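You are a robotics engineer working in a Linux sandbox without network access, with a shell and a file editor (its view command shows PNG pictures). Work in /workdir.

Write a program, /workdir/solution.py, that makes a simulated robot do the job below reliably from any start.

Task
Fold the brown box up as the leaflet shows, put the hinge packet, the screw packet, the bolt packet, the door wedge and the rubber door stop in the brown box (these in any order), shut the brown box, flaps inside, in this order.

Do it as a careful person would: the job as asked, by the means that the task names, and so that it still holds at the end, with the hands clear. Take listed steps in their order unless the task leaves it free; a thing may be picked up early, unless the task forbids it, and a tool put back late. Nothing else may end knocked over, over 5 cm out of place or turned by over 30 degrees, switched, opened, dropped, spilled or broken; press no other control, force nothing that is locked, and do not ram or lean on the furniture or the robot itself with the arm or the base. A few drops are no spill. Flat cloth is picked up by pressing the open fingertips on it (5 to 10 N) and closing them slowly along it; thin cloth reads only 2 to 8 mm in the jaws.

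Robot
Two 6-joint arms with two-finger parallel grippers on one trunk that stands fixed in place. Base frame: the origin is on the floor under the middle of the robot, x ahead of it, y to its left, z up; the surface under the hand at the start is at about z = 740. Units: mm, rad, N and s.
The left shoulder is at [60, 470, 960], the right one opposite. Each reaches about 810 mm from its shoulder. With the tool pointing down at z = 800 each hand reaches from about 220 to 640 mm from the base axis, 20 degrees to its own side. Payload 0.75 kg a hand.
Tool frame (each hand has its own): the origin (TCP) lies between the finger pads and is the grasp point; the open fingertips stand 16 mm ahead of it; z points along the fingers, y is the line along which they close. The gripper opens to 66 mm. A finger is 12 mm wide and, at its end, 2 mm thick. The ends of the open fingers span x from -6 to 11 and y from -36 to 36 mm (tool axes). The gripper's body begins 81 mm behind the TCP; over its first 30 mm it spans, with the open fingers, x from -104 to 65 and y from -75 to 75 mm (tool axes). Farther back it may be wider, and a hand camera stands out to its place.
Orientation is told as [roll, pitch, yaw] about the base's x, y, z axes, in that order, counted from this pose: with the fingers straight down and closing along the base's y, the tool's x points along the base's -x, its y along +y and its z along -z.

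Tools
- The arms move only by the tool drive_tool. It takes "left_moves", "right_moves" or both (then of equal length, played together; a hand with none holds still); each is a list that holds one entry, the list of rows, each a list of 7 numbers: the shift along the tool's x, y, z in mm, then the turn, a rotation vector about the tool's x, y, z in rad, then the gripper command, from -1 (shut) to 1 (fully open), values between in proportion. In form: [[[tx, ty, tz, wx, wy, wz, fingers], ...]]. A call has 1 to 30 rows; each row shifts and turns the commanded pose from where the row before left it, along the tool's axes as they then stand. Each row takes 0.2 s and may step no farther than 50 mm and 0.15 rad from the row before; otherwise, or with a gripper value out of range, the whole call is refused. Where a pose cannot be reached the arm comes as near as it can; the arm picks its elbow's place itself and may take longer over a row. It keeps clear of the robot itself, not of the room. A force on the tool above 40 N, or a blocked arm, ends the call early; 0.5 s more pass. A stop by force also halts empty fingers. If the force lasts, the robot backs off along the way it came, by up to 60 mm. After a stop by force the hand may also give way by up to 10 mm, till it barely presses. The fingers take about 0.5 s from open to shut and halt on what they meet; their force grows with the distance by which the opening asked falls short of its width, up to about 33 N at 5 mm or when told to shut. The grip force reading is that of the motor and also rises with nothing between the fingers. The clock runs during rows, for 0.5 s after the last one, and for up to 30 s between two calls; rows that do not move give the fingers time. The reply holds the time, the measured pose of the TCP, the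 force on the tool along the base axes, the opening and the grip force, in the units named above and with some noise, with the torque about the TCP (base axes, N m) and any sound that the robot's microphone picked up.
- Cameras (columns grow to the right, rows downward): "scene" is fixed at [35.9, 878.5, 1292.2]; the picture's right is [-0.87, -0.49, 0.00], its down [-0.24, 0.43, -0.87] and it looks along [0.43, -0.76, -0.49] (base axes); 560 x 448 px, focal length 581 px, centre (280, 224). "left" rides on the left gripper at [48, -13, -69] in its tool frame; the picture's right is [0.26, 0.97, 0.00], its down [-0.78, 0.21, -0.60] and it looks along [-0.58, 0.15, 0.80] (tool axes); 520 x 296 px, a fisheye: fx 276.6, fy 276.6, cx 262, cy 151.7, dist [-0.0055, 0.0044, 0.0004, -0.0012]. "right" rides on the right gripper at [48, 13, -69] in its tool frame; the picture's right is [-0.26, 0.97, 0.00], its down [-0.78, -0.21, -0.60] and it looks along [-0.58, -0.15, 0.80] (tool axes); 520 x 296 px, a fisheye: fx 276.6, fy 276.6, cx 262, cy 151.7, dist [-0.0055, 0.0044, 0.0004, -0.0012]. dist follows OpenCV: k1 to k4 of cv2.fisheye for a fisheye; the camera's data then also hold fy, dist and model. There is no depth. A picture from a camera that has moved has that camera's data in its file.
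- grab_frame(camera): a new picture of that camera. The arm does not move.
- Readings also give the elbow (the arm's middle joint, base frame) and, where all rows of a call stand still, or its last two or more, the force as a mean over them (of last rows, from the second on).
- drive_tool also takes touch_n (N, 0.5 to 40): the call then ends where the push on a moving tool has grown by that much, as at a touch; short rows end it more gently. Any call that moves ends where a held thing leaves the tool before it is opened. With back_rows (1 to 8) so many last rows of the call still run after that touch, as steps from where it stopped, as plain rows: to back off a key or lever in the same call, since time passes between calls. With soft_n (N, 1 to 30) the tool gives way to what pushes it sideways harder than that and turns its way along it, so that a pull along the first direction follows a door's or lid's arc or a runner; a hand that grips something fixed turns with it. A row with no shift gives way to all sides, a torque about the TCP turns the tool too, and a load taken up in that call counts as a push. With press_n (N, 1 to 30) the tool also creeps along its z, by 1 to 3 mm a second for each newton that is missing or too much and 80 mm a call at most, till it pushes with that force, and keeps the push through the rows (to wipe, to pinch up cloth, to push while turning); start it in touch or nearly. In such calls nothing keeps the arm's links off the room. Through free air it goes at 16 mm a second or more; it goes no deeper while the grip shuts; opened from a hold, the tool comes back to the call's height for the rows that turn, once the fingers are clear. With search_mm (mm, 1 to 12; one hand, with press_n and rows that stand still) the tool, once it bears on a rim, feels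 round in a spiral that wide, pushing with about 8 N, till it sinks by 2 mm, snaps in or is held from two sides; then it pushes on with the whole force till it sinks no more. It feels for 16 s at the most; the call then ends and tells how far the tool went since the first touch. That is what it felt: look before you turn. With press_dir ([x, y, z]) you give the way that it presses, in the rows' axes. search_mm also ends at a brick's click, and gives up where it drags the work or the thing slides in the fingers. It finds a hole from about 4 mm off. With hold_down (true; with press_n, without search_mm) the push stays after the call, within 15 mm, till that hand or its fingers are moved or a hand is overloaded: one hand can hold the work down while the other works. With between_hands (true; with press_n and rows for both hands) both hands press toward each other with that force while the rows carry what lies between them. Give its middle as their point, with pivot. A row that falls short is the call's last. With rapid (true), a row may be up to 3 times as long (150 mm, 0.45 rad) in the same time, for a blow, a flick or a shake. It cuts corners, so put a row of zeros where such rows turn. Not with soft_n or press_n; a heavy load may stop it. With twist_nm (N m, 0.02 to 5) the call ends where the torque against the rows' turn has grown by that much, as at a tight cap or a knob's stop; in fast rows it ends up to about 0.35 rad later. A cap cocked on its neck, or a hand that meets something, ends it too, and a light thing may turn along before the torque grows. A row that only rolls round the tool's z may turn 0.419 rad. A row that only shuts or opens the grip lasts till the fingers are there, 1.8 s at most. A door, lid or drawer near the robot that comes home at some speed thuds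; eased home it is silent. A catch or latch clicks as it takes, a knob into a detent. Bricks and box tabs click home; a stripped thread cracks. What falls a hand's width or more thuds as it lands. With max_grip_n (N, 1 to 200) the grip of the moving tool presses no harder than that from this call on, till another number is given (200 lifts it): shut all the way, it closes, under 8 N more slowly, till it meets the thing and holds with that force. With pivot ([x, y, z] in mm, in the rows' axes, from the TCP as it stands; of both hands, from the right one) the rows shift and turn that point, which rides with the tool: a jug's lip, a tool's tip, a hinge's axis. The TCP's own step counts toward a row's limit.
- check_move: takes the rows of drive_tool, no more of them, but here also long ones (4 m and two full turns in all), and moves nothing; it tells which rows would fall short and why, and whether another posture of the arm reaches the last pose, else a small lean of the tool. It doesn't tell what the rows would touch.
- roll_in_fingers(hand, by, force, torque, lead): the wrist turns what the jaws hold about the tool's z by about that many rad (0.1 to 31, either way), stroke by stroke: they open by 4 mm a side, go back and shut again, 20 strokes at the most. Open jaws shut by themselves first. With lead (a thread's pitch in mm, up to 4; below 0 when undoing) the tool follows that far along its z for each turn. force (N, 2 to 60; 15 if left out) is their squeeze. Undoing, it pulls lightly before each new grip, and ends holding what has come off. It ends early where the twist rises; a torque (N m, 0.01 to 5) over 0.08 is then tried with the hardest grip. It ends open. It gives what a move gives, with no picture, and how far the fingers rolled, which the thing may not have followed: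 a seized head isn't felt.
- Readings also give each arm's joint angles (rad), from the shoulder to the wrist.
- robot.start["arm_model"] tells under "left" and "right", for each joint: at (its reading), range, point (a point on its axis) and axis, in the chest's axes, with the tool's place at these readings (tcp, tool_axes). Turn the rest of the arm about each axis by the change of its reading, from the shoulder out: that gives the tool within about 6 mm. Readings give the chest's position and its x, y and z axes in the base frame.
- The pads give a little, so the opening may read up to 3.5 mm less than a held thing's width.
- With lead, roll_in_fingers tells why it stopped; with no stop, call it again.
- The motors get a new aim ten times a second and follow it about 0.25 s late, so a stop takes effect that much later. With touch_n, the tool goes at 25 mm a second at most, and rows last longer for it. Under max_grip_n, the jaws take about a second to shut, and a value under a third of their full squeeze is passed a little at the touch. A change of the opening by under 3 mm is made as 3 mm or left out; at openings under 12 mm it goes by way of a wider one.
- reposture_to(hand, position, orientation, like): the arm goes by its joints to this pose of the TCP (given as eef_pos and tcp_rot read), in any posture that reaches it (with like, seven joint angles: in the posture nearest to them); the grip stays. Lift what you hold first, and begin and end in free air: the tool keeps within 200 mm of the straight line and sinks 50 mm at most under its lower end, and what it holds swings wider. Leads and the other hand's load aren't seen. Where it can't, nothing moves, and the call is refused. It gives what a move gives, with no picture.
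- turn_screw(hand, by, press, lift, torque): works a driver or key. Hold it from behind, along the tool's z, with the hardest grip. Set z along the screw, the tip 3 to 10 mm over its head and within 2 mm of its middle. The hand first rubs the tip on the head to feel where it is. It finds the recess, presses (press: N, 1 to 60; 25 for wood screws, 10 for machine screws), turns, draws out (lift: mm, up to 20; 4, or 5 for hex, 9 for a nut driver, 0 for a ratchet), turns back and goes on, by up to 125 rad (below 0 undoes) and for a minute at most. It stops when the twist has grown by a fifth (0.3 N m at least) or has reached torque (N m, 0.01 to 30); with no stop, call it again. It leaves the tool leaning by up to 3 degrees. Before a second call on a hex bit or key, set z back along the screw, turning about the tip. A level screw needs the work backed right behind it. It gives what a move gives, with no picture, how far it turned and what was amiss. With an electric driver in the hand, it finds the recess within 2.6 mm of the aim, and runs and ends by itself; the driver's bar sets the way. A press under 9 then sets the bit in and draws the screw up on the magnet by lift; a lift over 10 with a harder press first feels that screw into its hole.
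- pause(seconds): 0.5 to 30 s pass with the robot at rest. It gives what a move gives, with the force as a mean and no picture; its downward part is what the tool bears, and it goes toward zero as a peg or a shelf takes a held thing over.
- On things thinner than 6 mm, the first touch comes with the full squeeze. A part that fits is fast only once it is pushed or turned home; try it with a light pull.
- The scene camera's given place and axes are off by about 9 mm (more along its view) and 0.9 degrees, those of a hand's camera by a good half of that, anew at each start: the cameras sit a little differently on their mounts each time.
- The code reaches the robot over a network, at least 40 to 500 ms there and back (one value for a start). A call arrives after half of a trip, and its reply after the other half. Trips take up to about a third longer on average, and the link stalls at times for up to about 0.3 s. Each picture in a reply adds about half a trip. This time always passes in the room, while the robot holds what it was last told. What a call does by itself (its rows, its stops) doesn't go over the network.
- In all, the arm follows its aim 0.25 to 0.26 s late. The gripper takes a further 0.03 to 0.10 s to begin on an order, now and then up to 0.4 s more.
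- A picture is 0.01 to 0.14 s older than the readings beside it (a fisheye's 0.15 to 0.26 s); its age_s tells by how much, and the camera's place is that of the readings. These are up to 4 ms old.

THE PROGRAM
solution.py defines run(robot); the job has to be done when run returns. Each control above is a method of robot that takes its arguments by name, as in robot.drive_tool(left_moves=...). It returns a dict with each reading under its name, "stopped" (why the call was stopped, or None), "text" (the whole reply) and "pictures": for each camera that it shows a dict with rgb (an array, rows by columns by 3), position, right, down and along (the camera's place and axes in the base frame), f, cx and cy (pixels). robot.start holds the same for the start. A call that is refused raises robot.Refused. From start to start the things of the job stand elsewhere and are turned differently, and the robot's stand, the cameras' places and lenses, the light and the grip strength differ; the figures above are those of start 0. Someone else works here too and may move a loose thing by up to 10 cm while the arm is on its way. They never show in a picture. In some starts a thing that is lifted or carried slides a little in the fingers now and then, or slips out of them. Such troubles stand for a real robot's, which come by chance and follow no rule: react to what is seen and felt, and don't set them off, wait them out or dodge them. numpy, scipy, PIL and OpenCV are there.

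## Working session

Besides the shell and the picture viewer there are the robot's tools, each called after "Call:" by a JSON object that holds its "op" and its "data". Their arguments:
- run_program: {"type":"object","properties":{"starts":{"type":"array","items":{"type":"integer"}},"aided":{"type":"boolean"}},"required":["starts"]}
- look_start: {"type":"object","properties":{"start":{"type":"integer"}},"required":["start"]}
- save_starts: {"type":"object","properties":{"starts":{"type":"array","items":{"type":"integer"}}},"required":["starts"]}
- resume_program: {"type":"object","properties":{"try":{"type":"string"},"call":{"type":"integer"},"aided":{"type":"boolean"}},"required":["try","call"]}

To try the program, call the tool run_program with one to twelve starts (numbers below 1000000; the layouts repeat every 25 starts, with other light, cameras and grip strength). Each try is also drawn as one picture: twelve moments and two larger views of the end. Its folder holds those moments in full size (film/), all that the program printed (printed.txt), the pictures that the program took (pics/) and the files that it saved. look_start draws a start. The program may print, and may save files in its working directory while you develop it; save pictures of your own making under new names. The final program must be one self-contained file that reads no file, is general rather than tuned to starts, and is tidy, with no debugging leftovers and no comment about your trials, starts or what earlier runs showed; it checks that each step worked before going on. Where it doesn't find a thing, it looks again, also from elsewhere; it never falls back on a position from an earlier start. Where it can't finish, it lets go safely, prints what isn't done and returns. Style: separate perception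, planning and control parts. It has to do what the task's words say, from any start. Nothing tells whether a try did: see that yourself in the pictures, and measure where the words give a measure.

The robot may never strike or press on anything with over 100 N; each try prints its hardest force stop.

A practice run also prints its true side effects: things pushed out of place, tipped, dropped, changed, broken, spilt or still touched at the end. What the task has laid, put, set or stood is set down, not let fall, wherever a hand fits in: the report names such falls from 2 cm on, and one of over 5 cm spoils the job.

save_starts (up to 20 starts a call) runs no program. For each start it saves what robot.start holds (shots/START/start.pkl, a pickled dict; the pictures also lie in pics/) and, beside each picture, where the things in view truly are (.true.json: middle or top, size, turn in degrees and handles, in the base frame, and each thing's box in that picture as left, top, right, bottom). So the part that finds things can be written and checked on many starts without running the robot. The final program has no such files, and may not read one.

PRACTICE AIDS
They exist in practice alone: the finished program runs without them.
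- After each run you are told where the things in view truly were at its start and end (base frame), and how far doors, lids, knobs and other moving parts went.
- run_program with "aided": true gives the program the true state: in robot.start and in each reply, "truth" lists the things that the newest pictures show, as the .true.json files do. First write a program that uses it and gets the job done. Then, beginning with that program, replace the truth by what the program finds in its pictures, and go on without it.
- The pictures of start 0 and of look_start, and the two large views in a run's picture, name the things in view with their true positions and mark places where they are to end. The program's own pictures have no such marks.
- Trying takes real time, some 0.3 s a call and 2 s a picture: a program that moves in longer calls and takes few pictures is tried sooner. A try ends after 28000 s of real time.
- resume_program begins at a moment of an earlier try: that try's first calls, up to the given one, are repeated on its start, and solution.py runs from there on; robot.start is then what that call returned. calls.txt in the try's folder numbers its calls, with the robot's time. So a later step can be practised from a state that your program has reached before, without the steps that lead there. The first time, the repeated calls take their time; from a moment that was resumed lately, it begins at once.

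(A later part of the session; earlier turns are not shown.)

```bash
cd /workdir && cat src/e_plan.py | sed -n 1,330p
```

```text
# ======================================================================================
# Planning
# ======================================================================================

Goal = namedtuple('Goal', 'point axes offset force opening')
Call = namedtuple('Call', 'correction options')
TUCKED = 108                    # the angle at which the flap of the lid passes behind the front wall


def tool_of(goal):
    return Pose(goal.point - goal.axes @ goal.offset, goal.axes)


class Script:
    """Rows for one hand, cut into calls. It begins with a pose that the hand reaches through free air.

    Each row puts the point `offset` of the tool at `point` and has it push with `force`.
    They are given in the script's frame and kept in the base frame.
    """

    def __init__(self, frame, point, axes, opening=OPEN, offset=TIP, force=(0, 0, 0)):
        self.frame, self.steps = frame, []
        self._add(Goal(vec(*point), axes, vec(*offset), vec(*force), opening))

    def _add(self, goal):
        self.last, frame = goal, self.frame
        self.steps.append(goal._replace(point=frame.outward(goal.point), axes=frame.axes @ goal.axes,
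                                        force=frame.axes @ goal.force))

    def to(self, point=None, axes=None, opening=None, force=None, offset=None, pace=1.0, rows=1):
        """A straight move; what is left out stays as it is."""
        old = self.last
        new = Goal(*(was if wanted is None else np.array(wanted, float)
                     for was, wanted in zip(old, (point, axes, offset, force, opening))))
        twist = rotvec_of(old.axes.T @ new.axes)
        length = max(np.linalg.norm(new.point - old.point), np.linalg.norm(new.offset - old.offset))
        count = int(np.ceil(max(rows, length / (35 * pace), np.linalg.norm(twist) / (0.131 * pace),
                                np.linalg.norm(new.force - old.force) / 4) - 0.05))
        for u in np.arange(1, count + 1) / count:
            self._add(Goal(*(a + (b - a) * u for a, b in zip(old, new)))._replace(axes=old.axes @ rotation(twist * u)))
        return self

    def by(self, shift, **how):
        return self.to(self.last.point + shift, **how)

    def grip(self):
        return self.to(opening=0, rows=3).to(rows=2).call()

    def call(self, **options):
        self.steps.append(Call(None, options))
        return self

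    def settle(self):
        """End the call and correct the hand's aim by where it has come to rest, which is in free air."""
        self.steps.append(Call('place', {}))
        return self

    def ease_to(self, point):
        """A move that ends slowly, after which the aim is corrected."""
        way = self.last.point - point
        return self.to(point + unit(way) * min(12, np.linalg.norm(way) / 2)).to(point, rows=3).settle()

    def bear(self, **options):
        """End the call and correct the hand's downward push by the force that it feels."""
        self.steps.append(Call('force', options))
        return self

    @property
    def goals(self):
        return [step for step in self.steps if isinstance(step, Goal)]


# ---- What the arms can reach

GRIPPER_BODY = np.array([(x, y * s, -81.0) for x, y in ((20, 75), (-20, 75), (65, 35), (-104, 30)) for s in (1, -1)])
JOINT_MARGIN = vec(0.05, 0.02, 0.05, 0.08, 0.08, 0.08)


def joint_path(arm, script):
    """The joint angles along a script, or None if the arm cannot follow it."""
    path = []
    for goal in script.goals:
        tool = tool_of(goal)
        q = arm.inverse(tool) - arm.errors[:6]
        x, _, z = tool.outward(GRIPPER_BODY).T
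        off_room = (x < max(595, goal.point[0]) + 0.45 * (z - TABLE)).all() and z.min() > TABLE + 22
        if x.min() < arm.trunk + 30:
            sent = arm.joints_for(tool) + arm.give(q, goal.force, goal.axes @ goal.offset)
            x, _, z = arm.forward(sent).outward(GRIPPER_BODY).T
        off_trunk = (x > arm.trunk - 36 * (z > 960)).all()
        smooth = q[4] > 0.17 and (not path or np.abs(q - path[-1]).max() < 0.5)
        if not (arm.stretch(tool) < 588 and off_trunk and off_room and smooth
                and (q > arm.LOWEST + JOINT_MARGIN).all() and (q < arm.HIGHEST - JOINT_MARGIN).all()):
            return None
        path.append(q)


def headroom(obstacle, tip):
    """How high the fingertips have to be here for the hand to pass over the obstacle's points."""
    distance = np.linalg.norm(obstacle[:, :2] - tip[:2], axis=1)
    return np.max(obstacle[:, 2] + np.interp(distance, (60, 115, 165, 265), (22, -60, -60, -260)))


def choose(arm, write, orientations, both_rolls=True, roll=0.0, then=lambda script: script):
    """The script for the first orientation that the arm can follow, with the wrist rolled nearest to `roll`.

    `then` adds what has to be possible afterwards.
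    """
    for axes in orientations:
        paths = [(joint_path(arm, then(write(each))), each) for each in (axes, rolled(axes))[:1 + both_rolls]]
        efforts = [(np.abs(path[:, 5] - roll).max(), each) for path, each in paths if path is not None]
        if efforts:
            return write(min(efforts, key=lambda pair: pair[0])[1])
    raise OutOfReach(f'the {arm.name} hand cannot reach')


def is_possible(plan, *arguments):
    try:
        plan(*arguments)
    except OutOfReach:
        return False
    return True


def swung(axes, most, step=4):
    """An orientation, then ever farther swung about the line along which the fingers close."""
    return [turn(axes[:, 1], angle) @ axes for angle in sorted(np.arange(-most, most + 1, step), key=abs)]


def leaned(arm, frame, point, axes, most, step=4):
    """An orientation, then ever more leaning toward the shoulder or away from the trunk."""
    ways = [np.cross(UP, way) @ frame.axes for way in (arm.shoulder - frame.outward(point), X)]
    return [axes] + [turn(way, angle) @ axes for angle in range(step, most + 1, step) for way in ways]


def fingertip(axes, way, opening):
    """The lowest corner of the fingertip that lies toward `way`, in the tool frame."""
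    return TIP + (-np.clip(axes[2, 0] * 100, -5, 5), np.sign(axes[:, 1] @ way) * (opening / 2 + 1), 0)


def aim_camera(arm, frame, target, distance, axes):
    sight = axes @ unit((-0.38, 0.15 * arm.side, 1))
    return Script(frame, target - sight * distance + axes @ (TIP - arm.mount.origin), axes).to().call()


def plan_look(arm, frame, target, axes, distance, roll=0.0, both_rolls=True):
    orientations = leaned(arm, frame, target, axes, 40)
    return choose(arm, lambda each: aim_camera(arm, frame, target, distance, each), orientations, both_rolls, roll)


def plan_calibration(arm, blank, count):
    """Views of the flat blank from many sides and with many rolls of the wrist."""
    random, views = np.random.default_rng(0), []
    for spin in (0, -90, 90, -170, -45, 45, -135, 0, -90, 90)[:count]:
        for _ in range(200):
            axes = turn(X, random.uniform(-35, 35)) @ turn(Y, random.uniform(-35, 35)) @ turn(UP, spin * arm.side) @ DOWN
            target = blank.outward((random.uniform(-70, 70), random.uniform(-110, 240), 0))
            script = aim_camera(arm, BASE, target, random.uniform(220, 330), axes)
            path, (x, _, z) = joint_path(arm, script), script.last.point
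            if path is not None and 260 < x < 520 and z > TABLE + 80 and path[0, 4] > 0.35:
                views.append((path[0, 5], script))
                break
    return [script for _, script in sorted(views, key=lambda pair: pair[0])]


# ---- Folding

Flap = namedtuple('Flap', 'hinge outward length')


def flap_of(name, along):
    """A flap of the lying blank, with the point of its hinge at which it is worked."""
    panel = PANELS[name]
    if name == 'wall top':
        return Flap(vec(along, -132, 0), panel.outward, 49.0)
    hinge = panel.hinge + np.abs(np.cross(panel.outward, UP)) * along
    return Flap(hinge, panel.outward, ((panel.outline - hinge) @ panel.outward).max())


def rest_after(peak):
    """The angle to which a crease springs back."""
    return 0.63 * (peak - 17.5) + 1.3


def reach_of(flap, angle):
    """How far the flap's edge stands out beyond its crease, seen from above."""
    return flap.length * cos(angle) + CARD * sin(angle)


def stand_for(flap, angle):
    """How far behind the crease the inner finger stands, so that the outer one comes down beside the flap."""
    return min(flap.length + 6, OPEN - 5 - reach_of(flap, angle))


def crease_stroke(length, angle, stand, peak):
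    """One finger stands on the card behind the crease while the other lifts the flap by its edge and bends it.

    Returns (tilt of the hand, angle of the flap, opening) for the part in which the edge sticks to the finger,
    and for the part in which it slides.
    """
    def state(tilt, bend):
        if bend <= 90 + tilt:
            return tilt, bend, length * cos(bend - tilt) + CARD * sin(bend - tilt) + stand * cos(tilt) - CARD * sin(tilt)
        return tilt, bend, (CARD + stand * sin(bend) + CARD * cos(bend)) / sin(bend - tilt)

    sticking, sliding = [], []
    for tilt in np.linspace(0, 38, 9):
        bend = tilt + np.degrees(np.arcsin(min(1, sin(angle) + stand / length * sin(tilt))))
        sticking.append(state(tilt, bend))
        if bend - tilt >= 56:
            end = peak if stand > 0.72 * length else min(peak, 132)
            for bend in np.linspace(bend, end, int(max(0, end - bend) / 8) + 2)[1:]:
                tilt = max(tilt, min(38, bend - 65)) if bend < 140 else np.interp(bend, (140, 155, 178), (38, 32, 7))
                sliding.append(state(tilt, bend))
            break
    return sticking, sliding


def add_stroke(script, flap, angle, stand, peak):
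    """Go on from a pinch: bend the flap, let go of it and lift the hand."""
    spot, level = script.last.point, script.last.axes
    sticking, sliding = crease_stroke(flap.length, angle, stand, peak)

    def hand(tilt, opening, squeeze=0):
        return dict(axes=turn(np.cross(flap.outward, UP), tilt) @ level, opening=max(0, opening - squeeze),
                    offset=fingertip(level, -flap.outward, opening))

    for k, (tilt, _, opening) in enumerate(sticking[1:], 1):
        script.to(**hand(tilt, opening, 8), pace=0.65)
        if k in (3, 6, len(sticking) - 1):
            script.bear(max_grip_n=8 if k > 3 else 12 if angle < 12 else 10)
    for tilt, _, opening in sliding:
        script.to(**hand(tilt, opening, 2), force=script.last.force * (1, 1, 0) - 16 * UP, pace=0.46, rows=2)
    if sliding:
        script.to(rows=2).call(max_grip_n=18)
    tilt, _, opening = (sticking + sliding)[-1]
    script.to(**hand(tilt, opening + 4), force=-12 * UP)
    for tilt, _, opening in [state for state in sliding[-2::-1] if state[1] > 130]:
        script.to(**hand(tilt, opening + 4), pace=0.6)
    script.to(**hand(min(tilt, 20), OPEN), rows=5).to(**hand(4, OPEN), force=-2 * UP)
    return script.to(spot + UP * 5, force=0 * UP).to(spot + UP * 70).call()


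def plan_pinch(arm, frame, flap, angle, peak):
    """Stand one finger behind a crease and close the other on the flap's edge, so that a stroke can follow."""
    stand = stand_for(flap, angle)
    spot, width = flap.hinge - flap.outward * (stand + 1) + UP * 2 * CARD, stand + reach_of(flap, angle)

    def write(axes):
        axes = turn(np.cross(flap.outward, UP), -2.6 if angle < 12 else 0) @ axes
        script = Script(frame, spot + UP * 60, axes, offset=fingertip(axes, -flap.outward, OPEN))
        script.ease_to(spot + UP * (flap.length * sin(min(angle, 40)) + 9))
        script.to(spot + UP * 6, pace=0.3).to(spot, force=-2 * UP, pace=0.15).to(force=-20 * UP).to().call()
        script.to(opening=width - (14 if angle < 33 else 8), offset=fingertip(axes, -flap.outward, width),
                  force=-20 * UP - flap.outward * (4.5 + 1.5 * frame.axes[0] @ flap.outward))
        return script.bear(max_grip_n=12 if angle < 12 else 10)

    return choose(arm, write, swung(tool_axes(-UP, flap.outward), 40),
                  then=lambda script: add_stroke(script, flap, angle, stand, peak))


def plan_hold(arm, frame, y, away, opening=OPEN):
    """Press the card onto the table with a hand that leans away, its camera toward the other hand."""
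    spot = vec(0, y, 2 * CARD)
    axes = tool_axes(-UP - away, X)
    axes = axes if axes[:, 0] @ away < 0 else rolled(axes)

    def write(axes):
        script = Script(frame, spot + UP * 90, axes, opening, TIP + X * 4).ease_to(spot + UP * 18)
        return script.to(spot, force=-2 * UP, pace=0.15).to(force=-15 * UP).to().call()

    return choose(arm, write, swung(axes, 16), both_rolls=False)


def plan_overbend(arm, frame, flap, angle):
    """Sweep a standing wall as far inward as it goes, with the outer finger."""
    hinge, radius, peak = flap.hinge + UP * CARD, 42, 146

    def ray(bend):
        return flap.outward * cos(bend) + UP * sin(bend)

    def contact(bend):
        if bend >= 90:
            return hinge + ray(bend) * radius - ray(bend + 90) * CARD
        return hinge + ray(bend) * flap.length - ray(bend + 90) * CARD - UP * (flap.length - radius)

    def write(axes):
        beside = contact(angle) + flap.outward * 10
        script = Script(frame, beside + UP * 50, axes, offset=fingertip(axes, flap.outward, OPEN - 2))
        script.ease_to(beside + UP * 22).to(beside, pace=0.35).to(contact(angle), pace=0.17)
        for bend in np.linspace(angle, peak, int((peak - angle) / 6) + 2)[1:]:
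            script.to(contact(bend), force=ray(bend + 90) * 5.5 * min(1, (bend - angle) / 50))
        script.to(force=-flap.outward * 6 - UP * 14).bear().to(force=-flap.outward * 9 - UP * 22).to().bear()
        script.to(force=-flap.outward * 10 - UP * 26).to(rows=2).call().to(force=ray(peak + 90) * 4, rows=3)
        for bend in np.linspace(peak, 105, 6)[1:]:
            script.to(contact(bend), force=0 * UP)
        return script.to(contact(95) + flap.outward * 12).by(UP * 50).call()

    return choose(arm, write, swung(tool_axes(-UP, flap.outward), 40))


def plan_ear(arm, box, side, end, peak):
    """Pinch an ear of a standing side, swing it in beyond its place and bring it back."""
    name = sided('back ear' if end > 0 else 'front ear', side)
    hinge = vec(side * (SIDE_X + 32 * cos(box.angles[sided('side', side)])), end * EAR_Y, 33)
    angle = box.angles.get(name, 0)

    def write(axes):
        def at(bend):
            swing = turn(UP, bend * side * end)
            return hinge + swing @ Y * end * 38, swing @ axes

        point, entry = at(angle)
        script = Script(box.pose, point + UP * 60, entry, 40).ease_to(point + UP * 32).to(point, pace=0.4).grip()
        for bend in np.linspace(angle, peak, int((peak - angle) / 7.5) + 2)[1:]:
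            script.to(*at(bend))
        script.to(rows=2).call()
        for bend in np.linspace(peak, 88, 12)[1:]:
            script.to(*at(bend))
        return script.to(opening=30, rows=3).by(UP * 60).call()

    return choose(arm, write, leaned(arm, box.pose, hinge, tool_axes(-UP, X), 3, 3))


def front_ray(angle):
    return vec(0, -cos(angle), sin(angle))
```

```bash
cd /workdir && cat src/e_plan.py | sed -n 331,660p
```

```text
def on_inner_wall(wall, folds, radius=44.7):
    """A point of the inner wall when the front wall and the two folds of its top have these angles."""
    return vec(0, -END_Y, CARD) + WALL * front_ray(wall) + 6.7 * front_ray(wall + folds / 2) + radius * front_ray(wall + folds)


def behind_inner_wall(folds):
    """Where a fingertip pushes the inner wall of the standing front wall down, and which way."""
    normal = front_ray(182 + folds)
    return on_inner_wall(92, folds, 32) - 3 * normal, normal


def plan_roll(arm, frame, wall, folds):
    """Raise the front wall and bend the inner wall down over the ears.

    The inner finger scoops a lying wall up by its inner wall. Where that hangs over, the outer finger pushes the wall up.
    """
    def write(axes):
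        def hand(tilt, opening, way=Y):
            return dict(axes=turn(X, tilt) @ axes, opening=opening, offset=fingertip(axes, way, opening))

        def under_inner_wall(angle):
            bent, tilt = folds + np.interp(angle, (0, 10, 90), (10, 22, 25)), np.interp(angle, (15, 70), (38, 0))
            point = (on_inner_wall(angle, bent) - 3 * front_ray(angle + bent + 90)
                     - np.interp(angle, (0, 60, 90), (24, 22, 12.7)) * front_ray(min(angle + bent, 107 - tilt)))
            return dict(point=np.maximum(point, (-np.inf, -np.inf, 3)), **hand(tilt, np.interp(angle, (50, 85), (0, OPEN))))

        if folds > 75:
            behind, back_off = vec(0, -END_Y, CARD) + 38 * front_ray(wall) - 9 * front_ray(wall + 90), front_ray(52)
            script = Script(frame, behind + back_off * 40 + UP * 50, **hand(38, OPEN, -Y)).ease_to(behind + back_off * 40)
            script.to(behind, pace=0.3).to((0, -END_Y - 2, 40), force=Y * 4, pace=0.2).call().to(**hand(38, 48, -Y), rows=3)
            point, normal = behind_inner_wall(118)
            return script.to(point, **hand(0, 40), force=normal * 6, pace=0.4).to().call()
        first = under_inner_wall(wall)
        start = vec(0, on_inner_wall(wall, folds)[1] - 18, 3) if wall < 25 else first['point'] - Y * 35
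        script = Script(frame, start + UP * 90, first['axes'], 0, first['offset']).ease_to(start + UP * 17)
        script.to(start, pace=0.17).by(Y * 23, pace=0.17)
        for angle in np.linspace(wall, 90, int((90 - wall) / 5) + 2):
            script.to(**under_inner_wall(angle), pace=0.35)
        script.call()
        for angle in np.linspace(folds + 25, 118, int((93 - folds) / 8) + 2)[1:]:
            point, normal = behind_inner_wall(angle)
            script.to(point, force=normal * np.interp(angle, (folds + 25, 105), (0, 8)), pace=0.23)
        return script.to().call()

    return choose(arm, write, swung(tool_axes(-UP, Y), 8))


def take_wall(script):
    """Go on from a roll, till the fingers have the front wall and the inner wall between them down to the floor.

    The inner fingertip stays on the inner wall's face till that is steep; before, its edge would jam between the pads.
    """
    axes = script.last.axes

    def hand(opening):
        return dict(opening=opening, offset=fingertip(axes, Y, opening))

    script.to(**hand(41), rows=3).to(behind_inner_wall(132)[0], **hand(36), pace=0.15)
    script.to((0, -63, 23), **hand(20), force=-3 * UP, pace=0.1).to().call()
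    return script.to((0, -59, 9), **hand(24), force=-6 * UP, pace=0.12).call()


def plan_straddle(arm, frame):
    """Put the open fingers astride the rolled wall."""
    def write(axes):
        return Script(frame, (0, -76, 110), axes, 36).ease_to(vec(0, -76, 66)).to((0, -76, 16), pace=0.3)

    return choose(arm, write, swung(tool_axes(-UP, Y), 8))


def rock_wall(script, width):
    """Squeeze the rolled wall with a hand that leans inward and then rights itself.

    The inner finger so rises with the inner wall while its tabs ride over the floor to their slots.
    """
    level = tool_axes(-UP, Y * np.sign(script.last.axes[1, 1]))
    top, lean = vec(0, -END_Y - CARD, 49), turn(X, -9) @ level

    def on_outer_finger(opening):
        return fingertip(level, -Y, opening - 2) - UP * 43

    script.to(top, lean, width + 6, -8 * UP, on_outer_finger(width + 6), pace=0.3).call(max_grip_n=12)
    script.to(opening=0, offset=on_outer_finger(width + 3), rows=3)
    return script.to(axes=turn(X, 1) @ level, offset=on_outer_finger(max(10, width - 9)), rows=7).to(rows=2).call()


def leave_wall(script):
    """Let go of the squeezed wall so gently that its tabs stay over their slots."""
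    script.to(axes=turn(X, -5) @ script.last.axes, rows=3).call().to(rows=3).call(max_grip_n=14)
    script.to(opening=20, rows=6).call(max_grip_n=14)
    return script.by(UP * 5, force=0 * UP, rows=3).to(opening=OPEN, rows=3).by(UP * 70)


def plan_seat_tabs(arm, frame):
    """Press on the top of the rolled wall, so that its tabs drop into their slots."""
    top = vec(0, -78, 52)

    def write(axes):
        script = Script(frame, top + UP * 45, axes).ease_to(top + UP * 14).to(top, pace=0.15)
        return script.to(force=-18 * UP).to(rows=2).to(force=0 * UP).by(UP * 45).call()

    return choose(arm, write, swung(tool_axes(-UP, X), 8))


def plan_drag(arm, box, station):
    """Pinch a standing wall and slide the box to a station."""
    goal = box.pose.inverse().then(station)
    count = int(max(np.linalg.norm(goal.origin), abs(goal.yaw) * 3.5) / 15) + 1
    walls = [(flap_of(name, along), box.angles[name]) for along in (0, -45, 45)
             for name in ('front wall', 'right side', 'left side') if 55 < box.angles.get(name, 0) < 110]
    for wall, angle in walls:
        upward = wall.outward * cos(angle) + UP * sin(angle)
        point = wall.hinge + upward * 27 + (Y * 3.3 if wall.outward[1] else 0)

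        def write(axes):
            script = Script(box.pose, point + UP * 65, axes, 44).ease_to(point + UP * 38).to(point, pace=0.4).grip()
            for u in np.arange(1, count + 1) / count:
                step = Pose(goal.origin * u, turn(UP, goal.yaw * u))
                script.to(step.outward(point), step.axes @ axes)
            return script.to(rows=2).to(opening=44, rows=3).by(UP * 65).call()

        try:
            return choose(arm, write, [axes for along in (upward + UP, UP, UP - wall.outward * 0.15)
                                       for axes in swung(tool_axes(-along, wall.outward), 12)])
        except OutOfReach:
            continue
    raise OutOfReach(f'the {arm.name} hand finds no wall to drag the box by')


# ---- The lid

def back_ray(angle):
    return vec(0, cos(angle), sin(angle))


def on_lid(wall, lid, along, above=0.0):
    """A point `along` the lid from its hinge and `above` its inner face's middle plane."""
    return vec(0, END_Y, CARD) + WALL * back_ray(wall) + along * back_ray(wall + lid) + above * back_ray(wall + lid + 90)


def from_the_front(lean):
    """A hand that reaches in from the front wall's side, its camera on top."""
    axes = tool_axes(back_ray(lean - 90), X)
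    return axes if axes[2, 0] > 0 else rolled(axes)


def plan_steady(arm, box, side):
    """Hold the box down by a side wall, clear of the lid's way."""
    point = vec(side * (SIDE_X + 33 * cos(box.angles[sided('side', side)])), -25, 34)

    def write(axes):
        script = Script(box.pose, point + UP * 65, axes, 30).ease_to(point + UP * 35)
        return script.to(point, pace=0.3).grip().to(force=-10 * UP).call()

    return choose(arm, write, swung(from_the_front(45), 12), both_rolls=False)


def plan_break_back_wall(arm, box, side):
    """Pinch a wing of the lying lid and swing lid and back wall up as one."""
    angle, peak = max(0, box.angles.get('back wall', 0)), 65
    across = X * side * (WING_X + 14 * cos(box.angles[sided('lid wing', side)]))

    def write(axes):
        def at(bend):
            return on_lid(bend, 0, 80, 14) + across, turn(X, bend) @ axes

        point, entry = at(angle)
        script = Script(box.pose, point + UP * 80, entry, 36).ease_to(point + UP * 42 - X * side * 5)
        script.to(point, pace=0.35).grip()
        for bend in np.linspace(angle, peak, 16)[1:]:
            script.to(*at(bend))
        script.to(rows=2).call()
        for bend in np.linspace(peak, 28, 9)[1:]:
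            script.to(*at(bend))
        return script.to(opening=40, rows=3).by(-script.last.axes[:, 2] * 70).call()

    axes = turn(Y, -10 * side) @ tool_axes(-back_ray(68), X)
    return choose(arm, write, swung(axes, 8))


def on_lid_outside(total):
    """Where the lid is pushed, when back wall and lid are bent by `total` together."""
    along = np.interp(total, (20, 90, 135), (120, 110, 95))
    return on_lid(min(total, 90), max(0, total - 90), along, -np.interp(total, (15, 30), (9, 3)))


def push_lid(script, start, end, force=2.5):
    """Add the rows that push the lid on from one angle to another."""
    def tilt(total):
        return np.interp(total, (100, 160), (0, 18))

    axes = turn(X, -tilt(start)) @ script.last.axes
    for total in np.linspace(start, end, int(abs(end - start) / 4.5) + 2)[1:]:
        script.to(on_lid_outside(total), turn(X, tilt(total)) @ axes, force=back_ray(total + 90) * force)
    return script


def plan_raise_lid(arm, box, total):
    """Get behind the lid with shut fingers and push it up."""
    _, y, z = on_lid(box.angles['back wall'], box.angles.get('lid', 0), 115) - Y * END_Y
    start = np.degrees(np.arctan2(z, y))
    behind = on_lid_outside(start) + (0, 60, -20)

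    def write(axes):
        script = Script(box.pose, behind * (1, 1, 0) + UP * (z + 110), axes, 0).ease_to(behind)
        return push_lid(script.to(on_lid_outside(start) - UP * 20), start, total, 2)

    return choose(arm, write, [tool_axes(-back_ray(45), Y)])


def on_flap(box, lid, flap, radius):
    """A point on the outside of the lid's flap and the normal into it."""
    wall = box.angles['back wall']
    normal = back_ray(wall + lid + flap + 90)
    return on_lid(wall, lid, LID) + radius * back_ray(wall + lid + flap) - CARD * normal, normal


def plan_tuck(arm, box):
    """Bend the flap of the nearly shut lid in, so that it points behind the front wall."""
    lid, rest = box.angles['lid'], box.angles['lid flap']

    def write(axes):
        point, _ = on_flap(box, lid, rest, 25)
        script = Script(box.pose, point + (0, -45, 25), axes, offset=TIP + X * 5).ease_to(point - Y * 14)
        for flap in np.linspace(rest, TUCKED, 9):
            point, normal = on_flap(box, lid, flap, 25)
            script.to(point, force=normal * (flap - rest) / 6, pace=0.15)
        return script.to().call()

    return choose(arm, write, swung(from_the_front(35), 8), both_rolls=False)


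def follow_flap(script, box, start, end):
    """Add the rows that keep the flap bent in while the lid comes down."""
    count = int((end - start) / 4.5) + 1
    for lid, radius in zip(np.linspace(start, end, count + 1)[1:], np.linspace(25, 20, count + 1)[1:]):
        script.to(on_flap(box, lid, TUCKED - (lid - start) / 2, radius)[0])
    return script


# ---- The fittings

WAYS = np.array([(cos(a), sin(a)) for a in range(0, 360, 5)])


def gap(a, b):
    """The distance between the convex hulls of two sets of points, seen from above; negative if they overlap."""
    return ((b[:, :2] @ WAYS.T).min(0) - (a[:, :2] @ WAYS.T).max(0)).max()


def footprint(box):
    return box.pose.outward(Shape(box.angles).edge_points(slice(None, None, 3)))


Grasp = namedtuple('Grasp', 'point axes width')


def finger_prints(fitting, grasp, opening, height):
    """The room that each open finger takes up below a height."""
    return [fitting.pose.outward(grasp.point + np.array(
        [(x * (6 + 0.22 * up), sign * (opening / 2 + out * (2 + 0.3 * up)), -up)
         for x in (-1, 1) for out in (0, 1) for up in (0, height)]) @ grasp.axes.T) for sign in (1, -1)]


def grasps(fitting, lean):
    """Ways to hold a fitting, in its own frame, with the hand leaning by no more than `lean`; the best first."""
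    length, width, height = fitting.size
    if fitting.is_round:
        closings = [(turn(UP, angle - fitting.pose.yaw) @ X, width) for angle in range(0, 180, 15)]
    else:
        closings = [(Y, width)] + [(X, length)] * bool(length < 58 and fitting.name in PACKETS)
    point = vec(fitting.stance.hold, 0, max(4.0, height - 18))
    for swing in sorted(range(-lean, lean + 1, 5), key=abs):
        for closing, span in closings:
            yield Grasp(point, turn(closing, swing) @ tool_axes(-UP, closing), span)


def walls_of(box):
    shape = Shape(box.angles)
    return [box.pose.outward(shape.places[name].outward(PANELS[name].outline))
            for name in ('left side', 'right side', 'inner wall', 'left back ear', 'right back ear')]


Transfer = namedtuple('Transfer', 'pick place put_back target width')


def plan_transfer(arm, fitting, targets, obstacles, height, lean):
    """Scripts to pick a fitting up, to set it down in one of the target poses, and to put it back.

    `height` is how high it arrives over the target. A round thing ends with the fingers closing along the target's y.
    """
    def set_down(grasp, axes, target, height):
        script = Script(target, grasp.point + UP * height, axes, 0).to().settle()
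        return script.to(grasp.point + UP * 8, pace=0.3).to(grasp.point, pace=0.12).to().call()

    for grasp in grasps(fitting, lean):
        opening = next((each for each, up in ((OPEN, 20), (grasp.width + 16, 20), (grasp.width + 9, 0)) if each <= OPEN and all(
            gap(finger, obstacle) > 2 for finger in finger_prints(fitting, grasp, each, up) for obstacle in obstacles)), None)
        if opening is None:
            continue
        spin = turn(UP, fitting.is_round * (90 - np.degrees(np.arctan2(grasp.axes[1, 1], grasp.axes[0, 1]))))
        options = []
        for axes in (grasp.axes, rolled(grasp.axes)):
            pick = Script(fitting.pose, grasp.point + UP * 70, axes, opening).ease_to(grasp.point + UP * 32)
            pick.to(grasp.point, pace=0.15).to().call(touch_n=16)
            path = joint_path(arm, pick)
            for target in targets if path is not None else ():
                target = Pose(target.origin, target.axes @ spin)
                place = set_down(grasp, axes, target, TABLE + height - target.origin[2])
                end = joint_path(arm, place)
                if end is not None:
                    options.append((abs(path[0, 5]) + abs(end[0, 5] - path[0, 5]),
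                                    Transfer(pick, place, set_down(grasp, axes, fitting.pose, 40), target, grasp.width)))
        if options:
            return min(options, key=lambda option: option[0])[1]
    raise OutOfReach(f'the {arm.name} hand cannot take the {fitting.name}')


def plan_draw(arm, fitting, shift):
    """Press on a fitting with shut fingers and slide it."""
    top = fitting.pose.outward((fitting.stance.hold * (1.8 if fitting.size[2] < 25 else 0), 0, fitting.size[2]))

    def write(axes):
        script = Script(BASE, top + UP * 60, axes, 0).ease_to(top + UP * 14).to(top, pace=0.15)
        script.to(force=-6 * UP).by(shift, force=-6 * UP + unit(shift) * 2, pace=0.35).to().call()
        return script.to(force=0 * UP).by(UP * 60).call()

    return choose(arm, write, leaned(arm, BASE, top, tool_axes(-UP, np.cross(UP, shift)), 48))
```

```bash
cd /workdir && sed -n 312,334p src/h_job.py; cat src/f_control.py
```

```text
            self.stroke(hand, flap, max(0, folds()), 130)
            look_at_top()

        def look_at_wall():
            options = [dict(zip(hinges, (wall, total * share, total * (1 - share)))) for wall in range(0, 61, 10)
                       for total, share in ((15, 0.9), (30, 0.8), (50, 0.7), (75, 0.6), (100, 0.5), (115, 0.45))]
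            self.look(hand, (0, -70, 20), doubts=[[rolled_up] + options])

        def lock():
            width = 23
            for _ in range(3):
                self.use(hand).play(rock_wall(hand.script(self.box.pose), width))
                width = hand.reading('width')
                if width > 31:
                    raise Trouble('the inner wall has jammed between the fingers')
                if width < 11:
                    break
            hand.play(leave_wall(hand.script(self.box.pose)))
            self.expect(rolled_up)
            look_at_wall()

        def roll():
            def plan(box):


# ======================================================================================
# Control
# ======================================================================================

class Blocked(Trouble):
    """A move was stopped by force or fell short."""


class Slipped(Trouble):
    """The carried thing left the fingers."""


class Hand:
    """Plays scripts on one arm, allowing for its misreadings, its give and its friction."""

    FRICTION = vec(3.3, 1.1, 9, 2.8, 2.4, 6.4) / 1000               # rad by which a moving joint trails
    FRICTION_BY_LOAD = vec(0, 1.4, 0, 0, 0, 0) / 1000               # rad / N m
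    DROOP = vec(0, -1.9, -3.4, -11.6, -11.7, 0) / 1000              # rad / N m
    FIRST_LEAD = vec(-2, -10, -9, 0, -1.5, 1.7) / 1000

    def __init__(self, rig, name):
        self.rig, self.name, self.arm = rig, name, Arm(name)
        self.carrying = 0.0             # the width of the fitting in the fingers
        self.heading = np.zeros(6)      # which way each joint has last been driven, from -1 to 1
        self.bias = np.zeros(6)         # by how much each joint needs more command than the model says
        self.push_gain = 1.0            # the same for the force, as a factor
        self.lead = np.zeros(6)         # by how much the command is ahead to overcome friction
        self.goal = Goal(None, None, TIP, None, OPEN)
        self.resync()
        self.command = self.arm.forward(self.joints + self.FIRST_LEAD)

    def reading(self, what):
        return self.rig.reply[f'{self.name}_{what}']

    @property
    def read_pose(self):
        axes = Rotation.from_euler('xyz', self.reading('tcp_rot')).as_matrix() * [-1, 1, -1]
        return Pose(vec(*self.reading('eef_pos')), axes)

    @property
    def joints(self):
        return self.arm.inverse(self.read_pose)

    @property
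    def tool(self):
        return self.arm.true_tool(self.joints)

    @property
    def miss(self):
        """How far the hand is off its goal."""
        return self.tool.outward(self.goal.offset) - self.goal.point

    def resync(self):
        """Start afresh from where the hand is."""
        self.queue, self.command = [], self.read_pose
        self.adopt()

    def adopt(self):
        """Take the present pose as the goal."""
        self.goal = self.goal._replace(point=self.tool.outward(self.goal.offset), axes=self.tool.axes, force=np.zeros(3))

    def script(self, frame=BASE):
        """A script that goes on from the present goal."""
        goal = self.goal
        return Script(frame, frame.inward(goal.point), frame.axes.T @ goal.axes, goal.opening, goal.offset,
                      goal.force @ frame.axes)

    def _queue(self, goal):
        q = self.arm.joints_for(tool_of(goal))
        load = self.arm.gravity(q)
        friction = self.FRICTION + self.FRICTION_BY_LOAD * np.abs(load)
        self.heading = np.clip(self.heading + 4 * (q - self.arm.joints_for(tool_of(self.goal))) / friction, -1, 1)
        self.lead = self.heading * friction * np.interp(-goal.force[2], (4, 12), (0.9, 0.75))
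        if not goal.force.any():
            self.push_gain = 1.0
        give = self.arm.give(q, goal.force * (1, 1, self.push_gain), goal.axes @ goal.offset)
        self.queue.append((self.arm.forward(q + give + self.lead + self.DROOP * load + self.bias), goal.opening))
        self.goal = goal

    def insist(self):
        """Queue the present goal once more."""
        self._queue(self.goal)

    def _travel(self, goal):
        """Queue a move along a straight line in the joints, lifted where the fingertips would dip or meet the box."""
        start, end, opening = tool_of(self.goal), tool_of(goal), self.goal.opening
        q0, q1 = self.arm.inverse(start), self.arm.inverse(end)
        angle = max(np.linalg.norm(rotvec_of(start.axes.T @ end.axes)), np.abs(q1 - q0).max())
        count = int(np.ceil(max(np.linalg.norm(end.origin - start.origin) / 38, angle / 0.13) - 1e-3))
        heights = start.outward(TIP)[2], end.outward(TIP)[2]
        for k in range(count + 1) if count > 1 else ():
            tool = self.arm.forward(q0 + (q1 - q0) * k / count)
            tip = tool.outward(TIP)
            tip[0] = max(tip[0], min(280, start.outward(TIP)[0], end.outward(TIP)[0]))
            height = max(tip[2], np.interp(k, (0, count), heights), headroom(self.rig.obstacle, tip))
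            if 0 < k < count or height > tip[2] + 8:
                self._queue(Goal(vec(*tip[:2], height), tool.axes, TIP, np.zeros(3),
                                 np.interp(k, (0, min(count, 4)), (opening, goal.opening))))
        if count or opening != goal.opening:
            self._queue(goal)

    def prepare(self, script):
        """Queue a script that has no calls of its own."""
        self._travel(script.steps[0])
        for goal in script.goals[1:]:
            self._queue(goal)

    def play(self, script):
        self._travel(script.steps[0])
        for step in script.steps[1:]:
            if isinstance(step, Goal):
                self._queue(step)
            else:
                self.rig.run(**step.options)
                if step.correction == 'place':
                    self.settle()
                elif step.correction == 'force':
                    self.bear()
        self.rig.run()

    def settle(self):
        """Correct the aim by where the hand has come to rest."""
        for attempt in range(4):
            q = self.joints
            lacking = self.arm.joints_for(tool_of(self.goal)) - q
            self.bias += lacking * np.where(lacking * self.heading > 0, 0.8, 0.4) * (np.abs(self.heading) > 0.7)
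            if np.linalg.norm(self.miss) < 3 + attempt / 2 or attempt == 3:
                return
            matters = np.abs(lacking) * np.linalg.norm(self.arm.jacobian(q)[:3], axis=0) > 1.2
            self.heading[matters] = np.where(lacking * self.heading > 0, 1, 0.8)[matters] * np.sign(lacking[matters])
            self.insist()
            self.rig.run()

    def bear(self):
        """Correct the downward push by the force that the hand feels, less what its own friction takes."""
        friction = np.linalg.solve(self.arm.jacobian(self.joints).T, self.arm.STIFFNESS * self.lead * 1000)
        wanted, felt = -self.goal.force[2], self.reading('contact_force')[2] + np.clip(friction[2], -7, 7)
        self.push_gain = np.clip(self.push_gain + 0.8 * np.clip(wanted - felt, -8, 8) / wanted, 0.5, 1.6)

    def rows(self, waypoints):
        """Rows of drive_tool that lead from the commanded pose through the waypoints."""
        rows, at = [], self.command
        for pose, opening in waypoints:
            step = at.inverse().then(pose)
            rows.append([*map(float, step.origin), *map(float, rotvec_of(step.axes)),
                         float(np.clip(opening / 33 - 1, -1, 1))])
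            at = pose
        return rows

    def view(self):
        picture = self.rig.hear(self.rig.robot.grab_frame(camera=self.name))['pictures'][self.name]
        return View(picture, self.arm, self.reading('width'))


class Rig:
    """Both hands and the link to the robot."""

    ROWS = 30                   # of one call

    def __init__(self, robot):
        self.robot, self.reply = robot, robot.start
        self.clicks = 0
        self.obstacle = np.zeros((1, 3))        # points of the box, which travelling hands keep above
        self.left, self.right = self.hands = Hand(self, 'left'), Hand(self, 'right')
        for hand in self.hands:
            hand.arm.mount = hand.read_pose.inverse().then(stated_camera(robot.start['pictures'][hand.name]))

    @staticmethod
    def _within_row_limits(hands):
        """The hands' queues, of one length, split where a step is too long for one row."""
        length = max(len(hand.queue) for hand in hands)
        paths = [[] for _ in hands]
        for k in range(length):
            ends = [hand.queue[min(k, len(hand.queue) - 1)] for hand in hands]
            starts = [path[-1][0] if path else hand.command for hand, path in zip(hands, paths)]
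            steps = [(end.origin - start.origin, rotvec_of(start.axes.T @ end.axes))
                     for start, (end, _) in zip(starts, ends)]
            parts = int(max(max(np.linalg.norm(shift) / 49, np.linalg.norm(twist) / 0.148) for shift, twist in steps)) + 1
            for path, start, (shift, twist), (_, opening) in zip(paths, starts, steps, ends):
                path += [(Pose(start.origin + shift * u, start.axes @ rotation(twist * u)), opening)
                         for u in np.arange(1, parts + 1) / parts]
        return paths

    def hear(self, reply):
        self.clicks += str(reply.get('heard', '')).count('click')
        return reply

    def run(self, max_grip_n=200, **options):
        """Play what the hands have queued."""
        while hands := [hand for hand in self.hands if hand.queue]:
            paths = self._within_row_limits(hands)
            moves = {f'{hand.name}_moves': [hand.rows(path[:self.ROWS])] for hand, path in zip(hands, paths)}
            self.reply = self.hear(self.robot.drive_tool(**moves, max_grip_n=max_grip_n, **options))
            if self.reply['stopped']:
                self._after_stop(dict(zip(hands, paths)))
                continue
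            for hand, path in zip(hands, paths):
                hand.command, hand.queue = path[:self.ROWS][-1][0], path[self.ROWS:]
            for hand in hands:
                self._check_reach(hand)

    def _after_stop(self, paths):
        """A stop sets both commands to where the hands are. Go on if it was only card that slid from the fingers."""
        stop = self.reply['stopped']
        slid = 'left the tool' in stop
        lost = any(hand.reading('width') < hand.carrying - 9 for hand in paths)
        if lost or not slid:
            for hand in self.hands:
                hand.resync()
            raise (Slipped if lost else Blocked)(stop)
        done = int(re.search(r'row (\d+)', stop).group(1))
        for hand in self.hands:
            hand.command = hand.read_pose
            if hand in paths:
                hand.queue = paths[hand][min(done, len(paths[hand]) - 1):]
            else:
                hand.insist()

    def _check_reach(self, hand):
        """Keep farther off the robot's body from now on if that was in the way; give up if the hand fell far short."""
        for note in (text for key, text in self.reply.items() if key.startswith(hand.name) and 'out of reach' in key):
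            if 'body' in note:
                hand.arm.trunk += 4
            if max(map(float, re.findall(r'short by ([\d.]+) mm', note)), default=99) > 8:
                hand.resync()
                raise Blocked(f'the {hand.name} hand fell short in {note}')

    def together(self, scripts):
        """Play a script for each hand at the same time."""
        for hand, script in scripts.items():
            hand.prepare(script)
        self.run()
```

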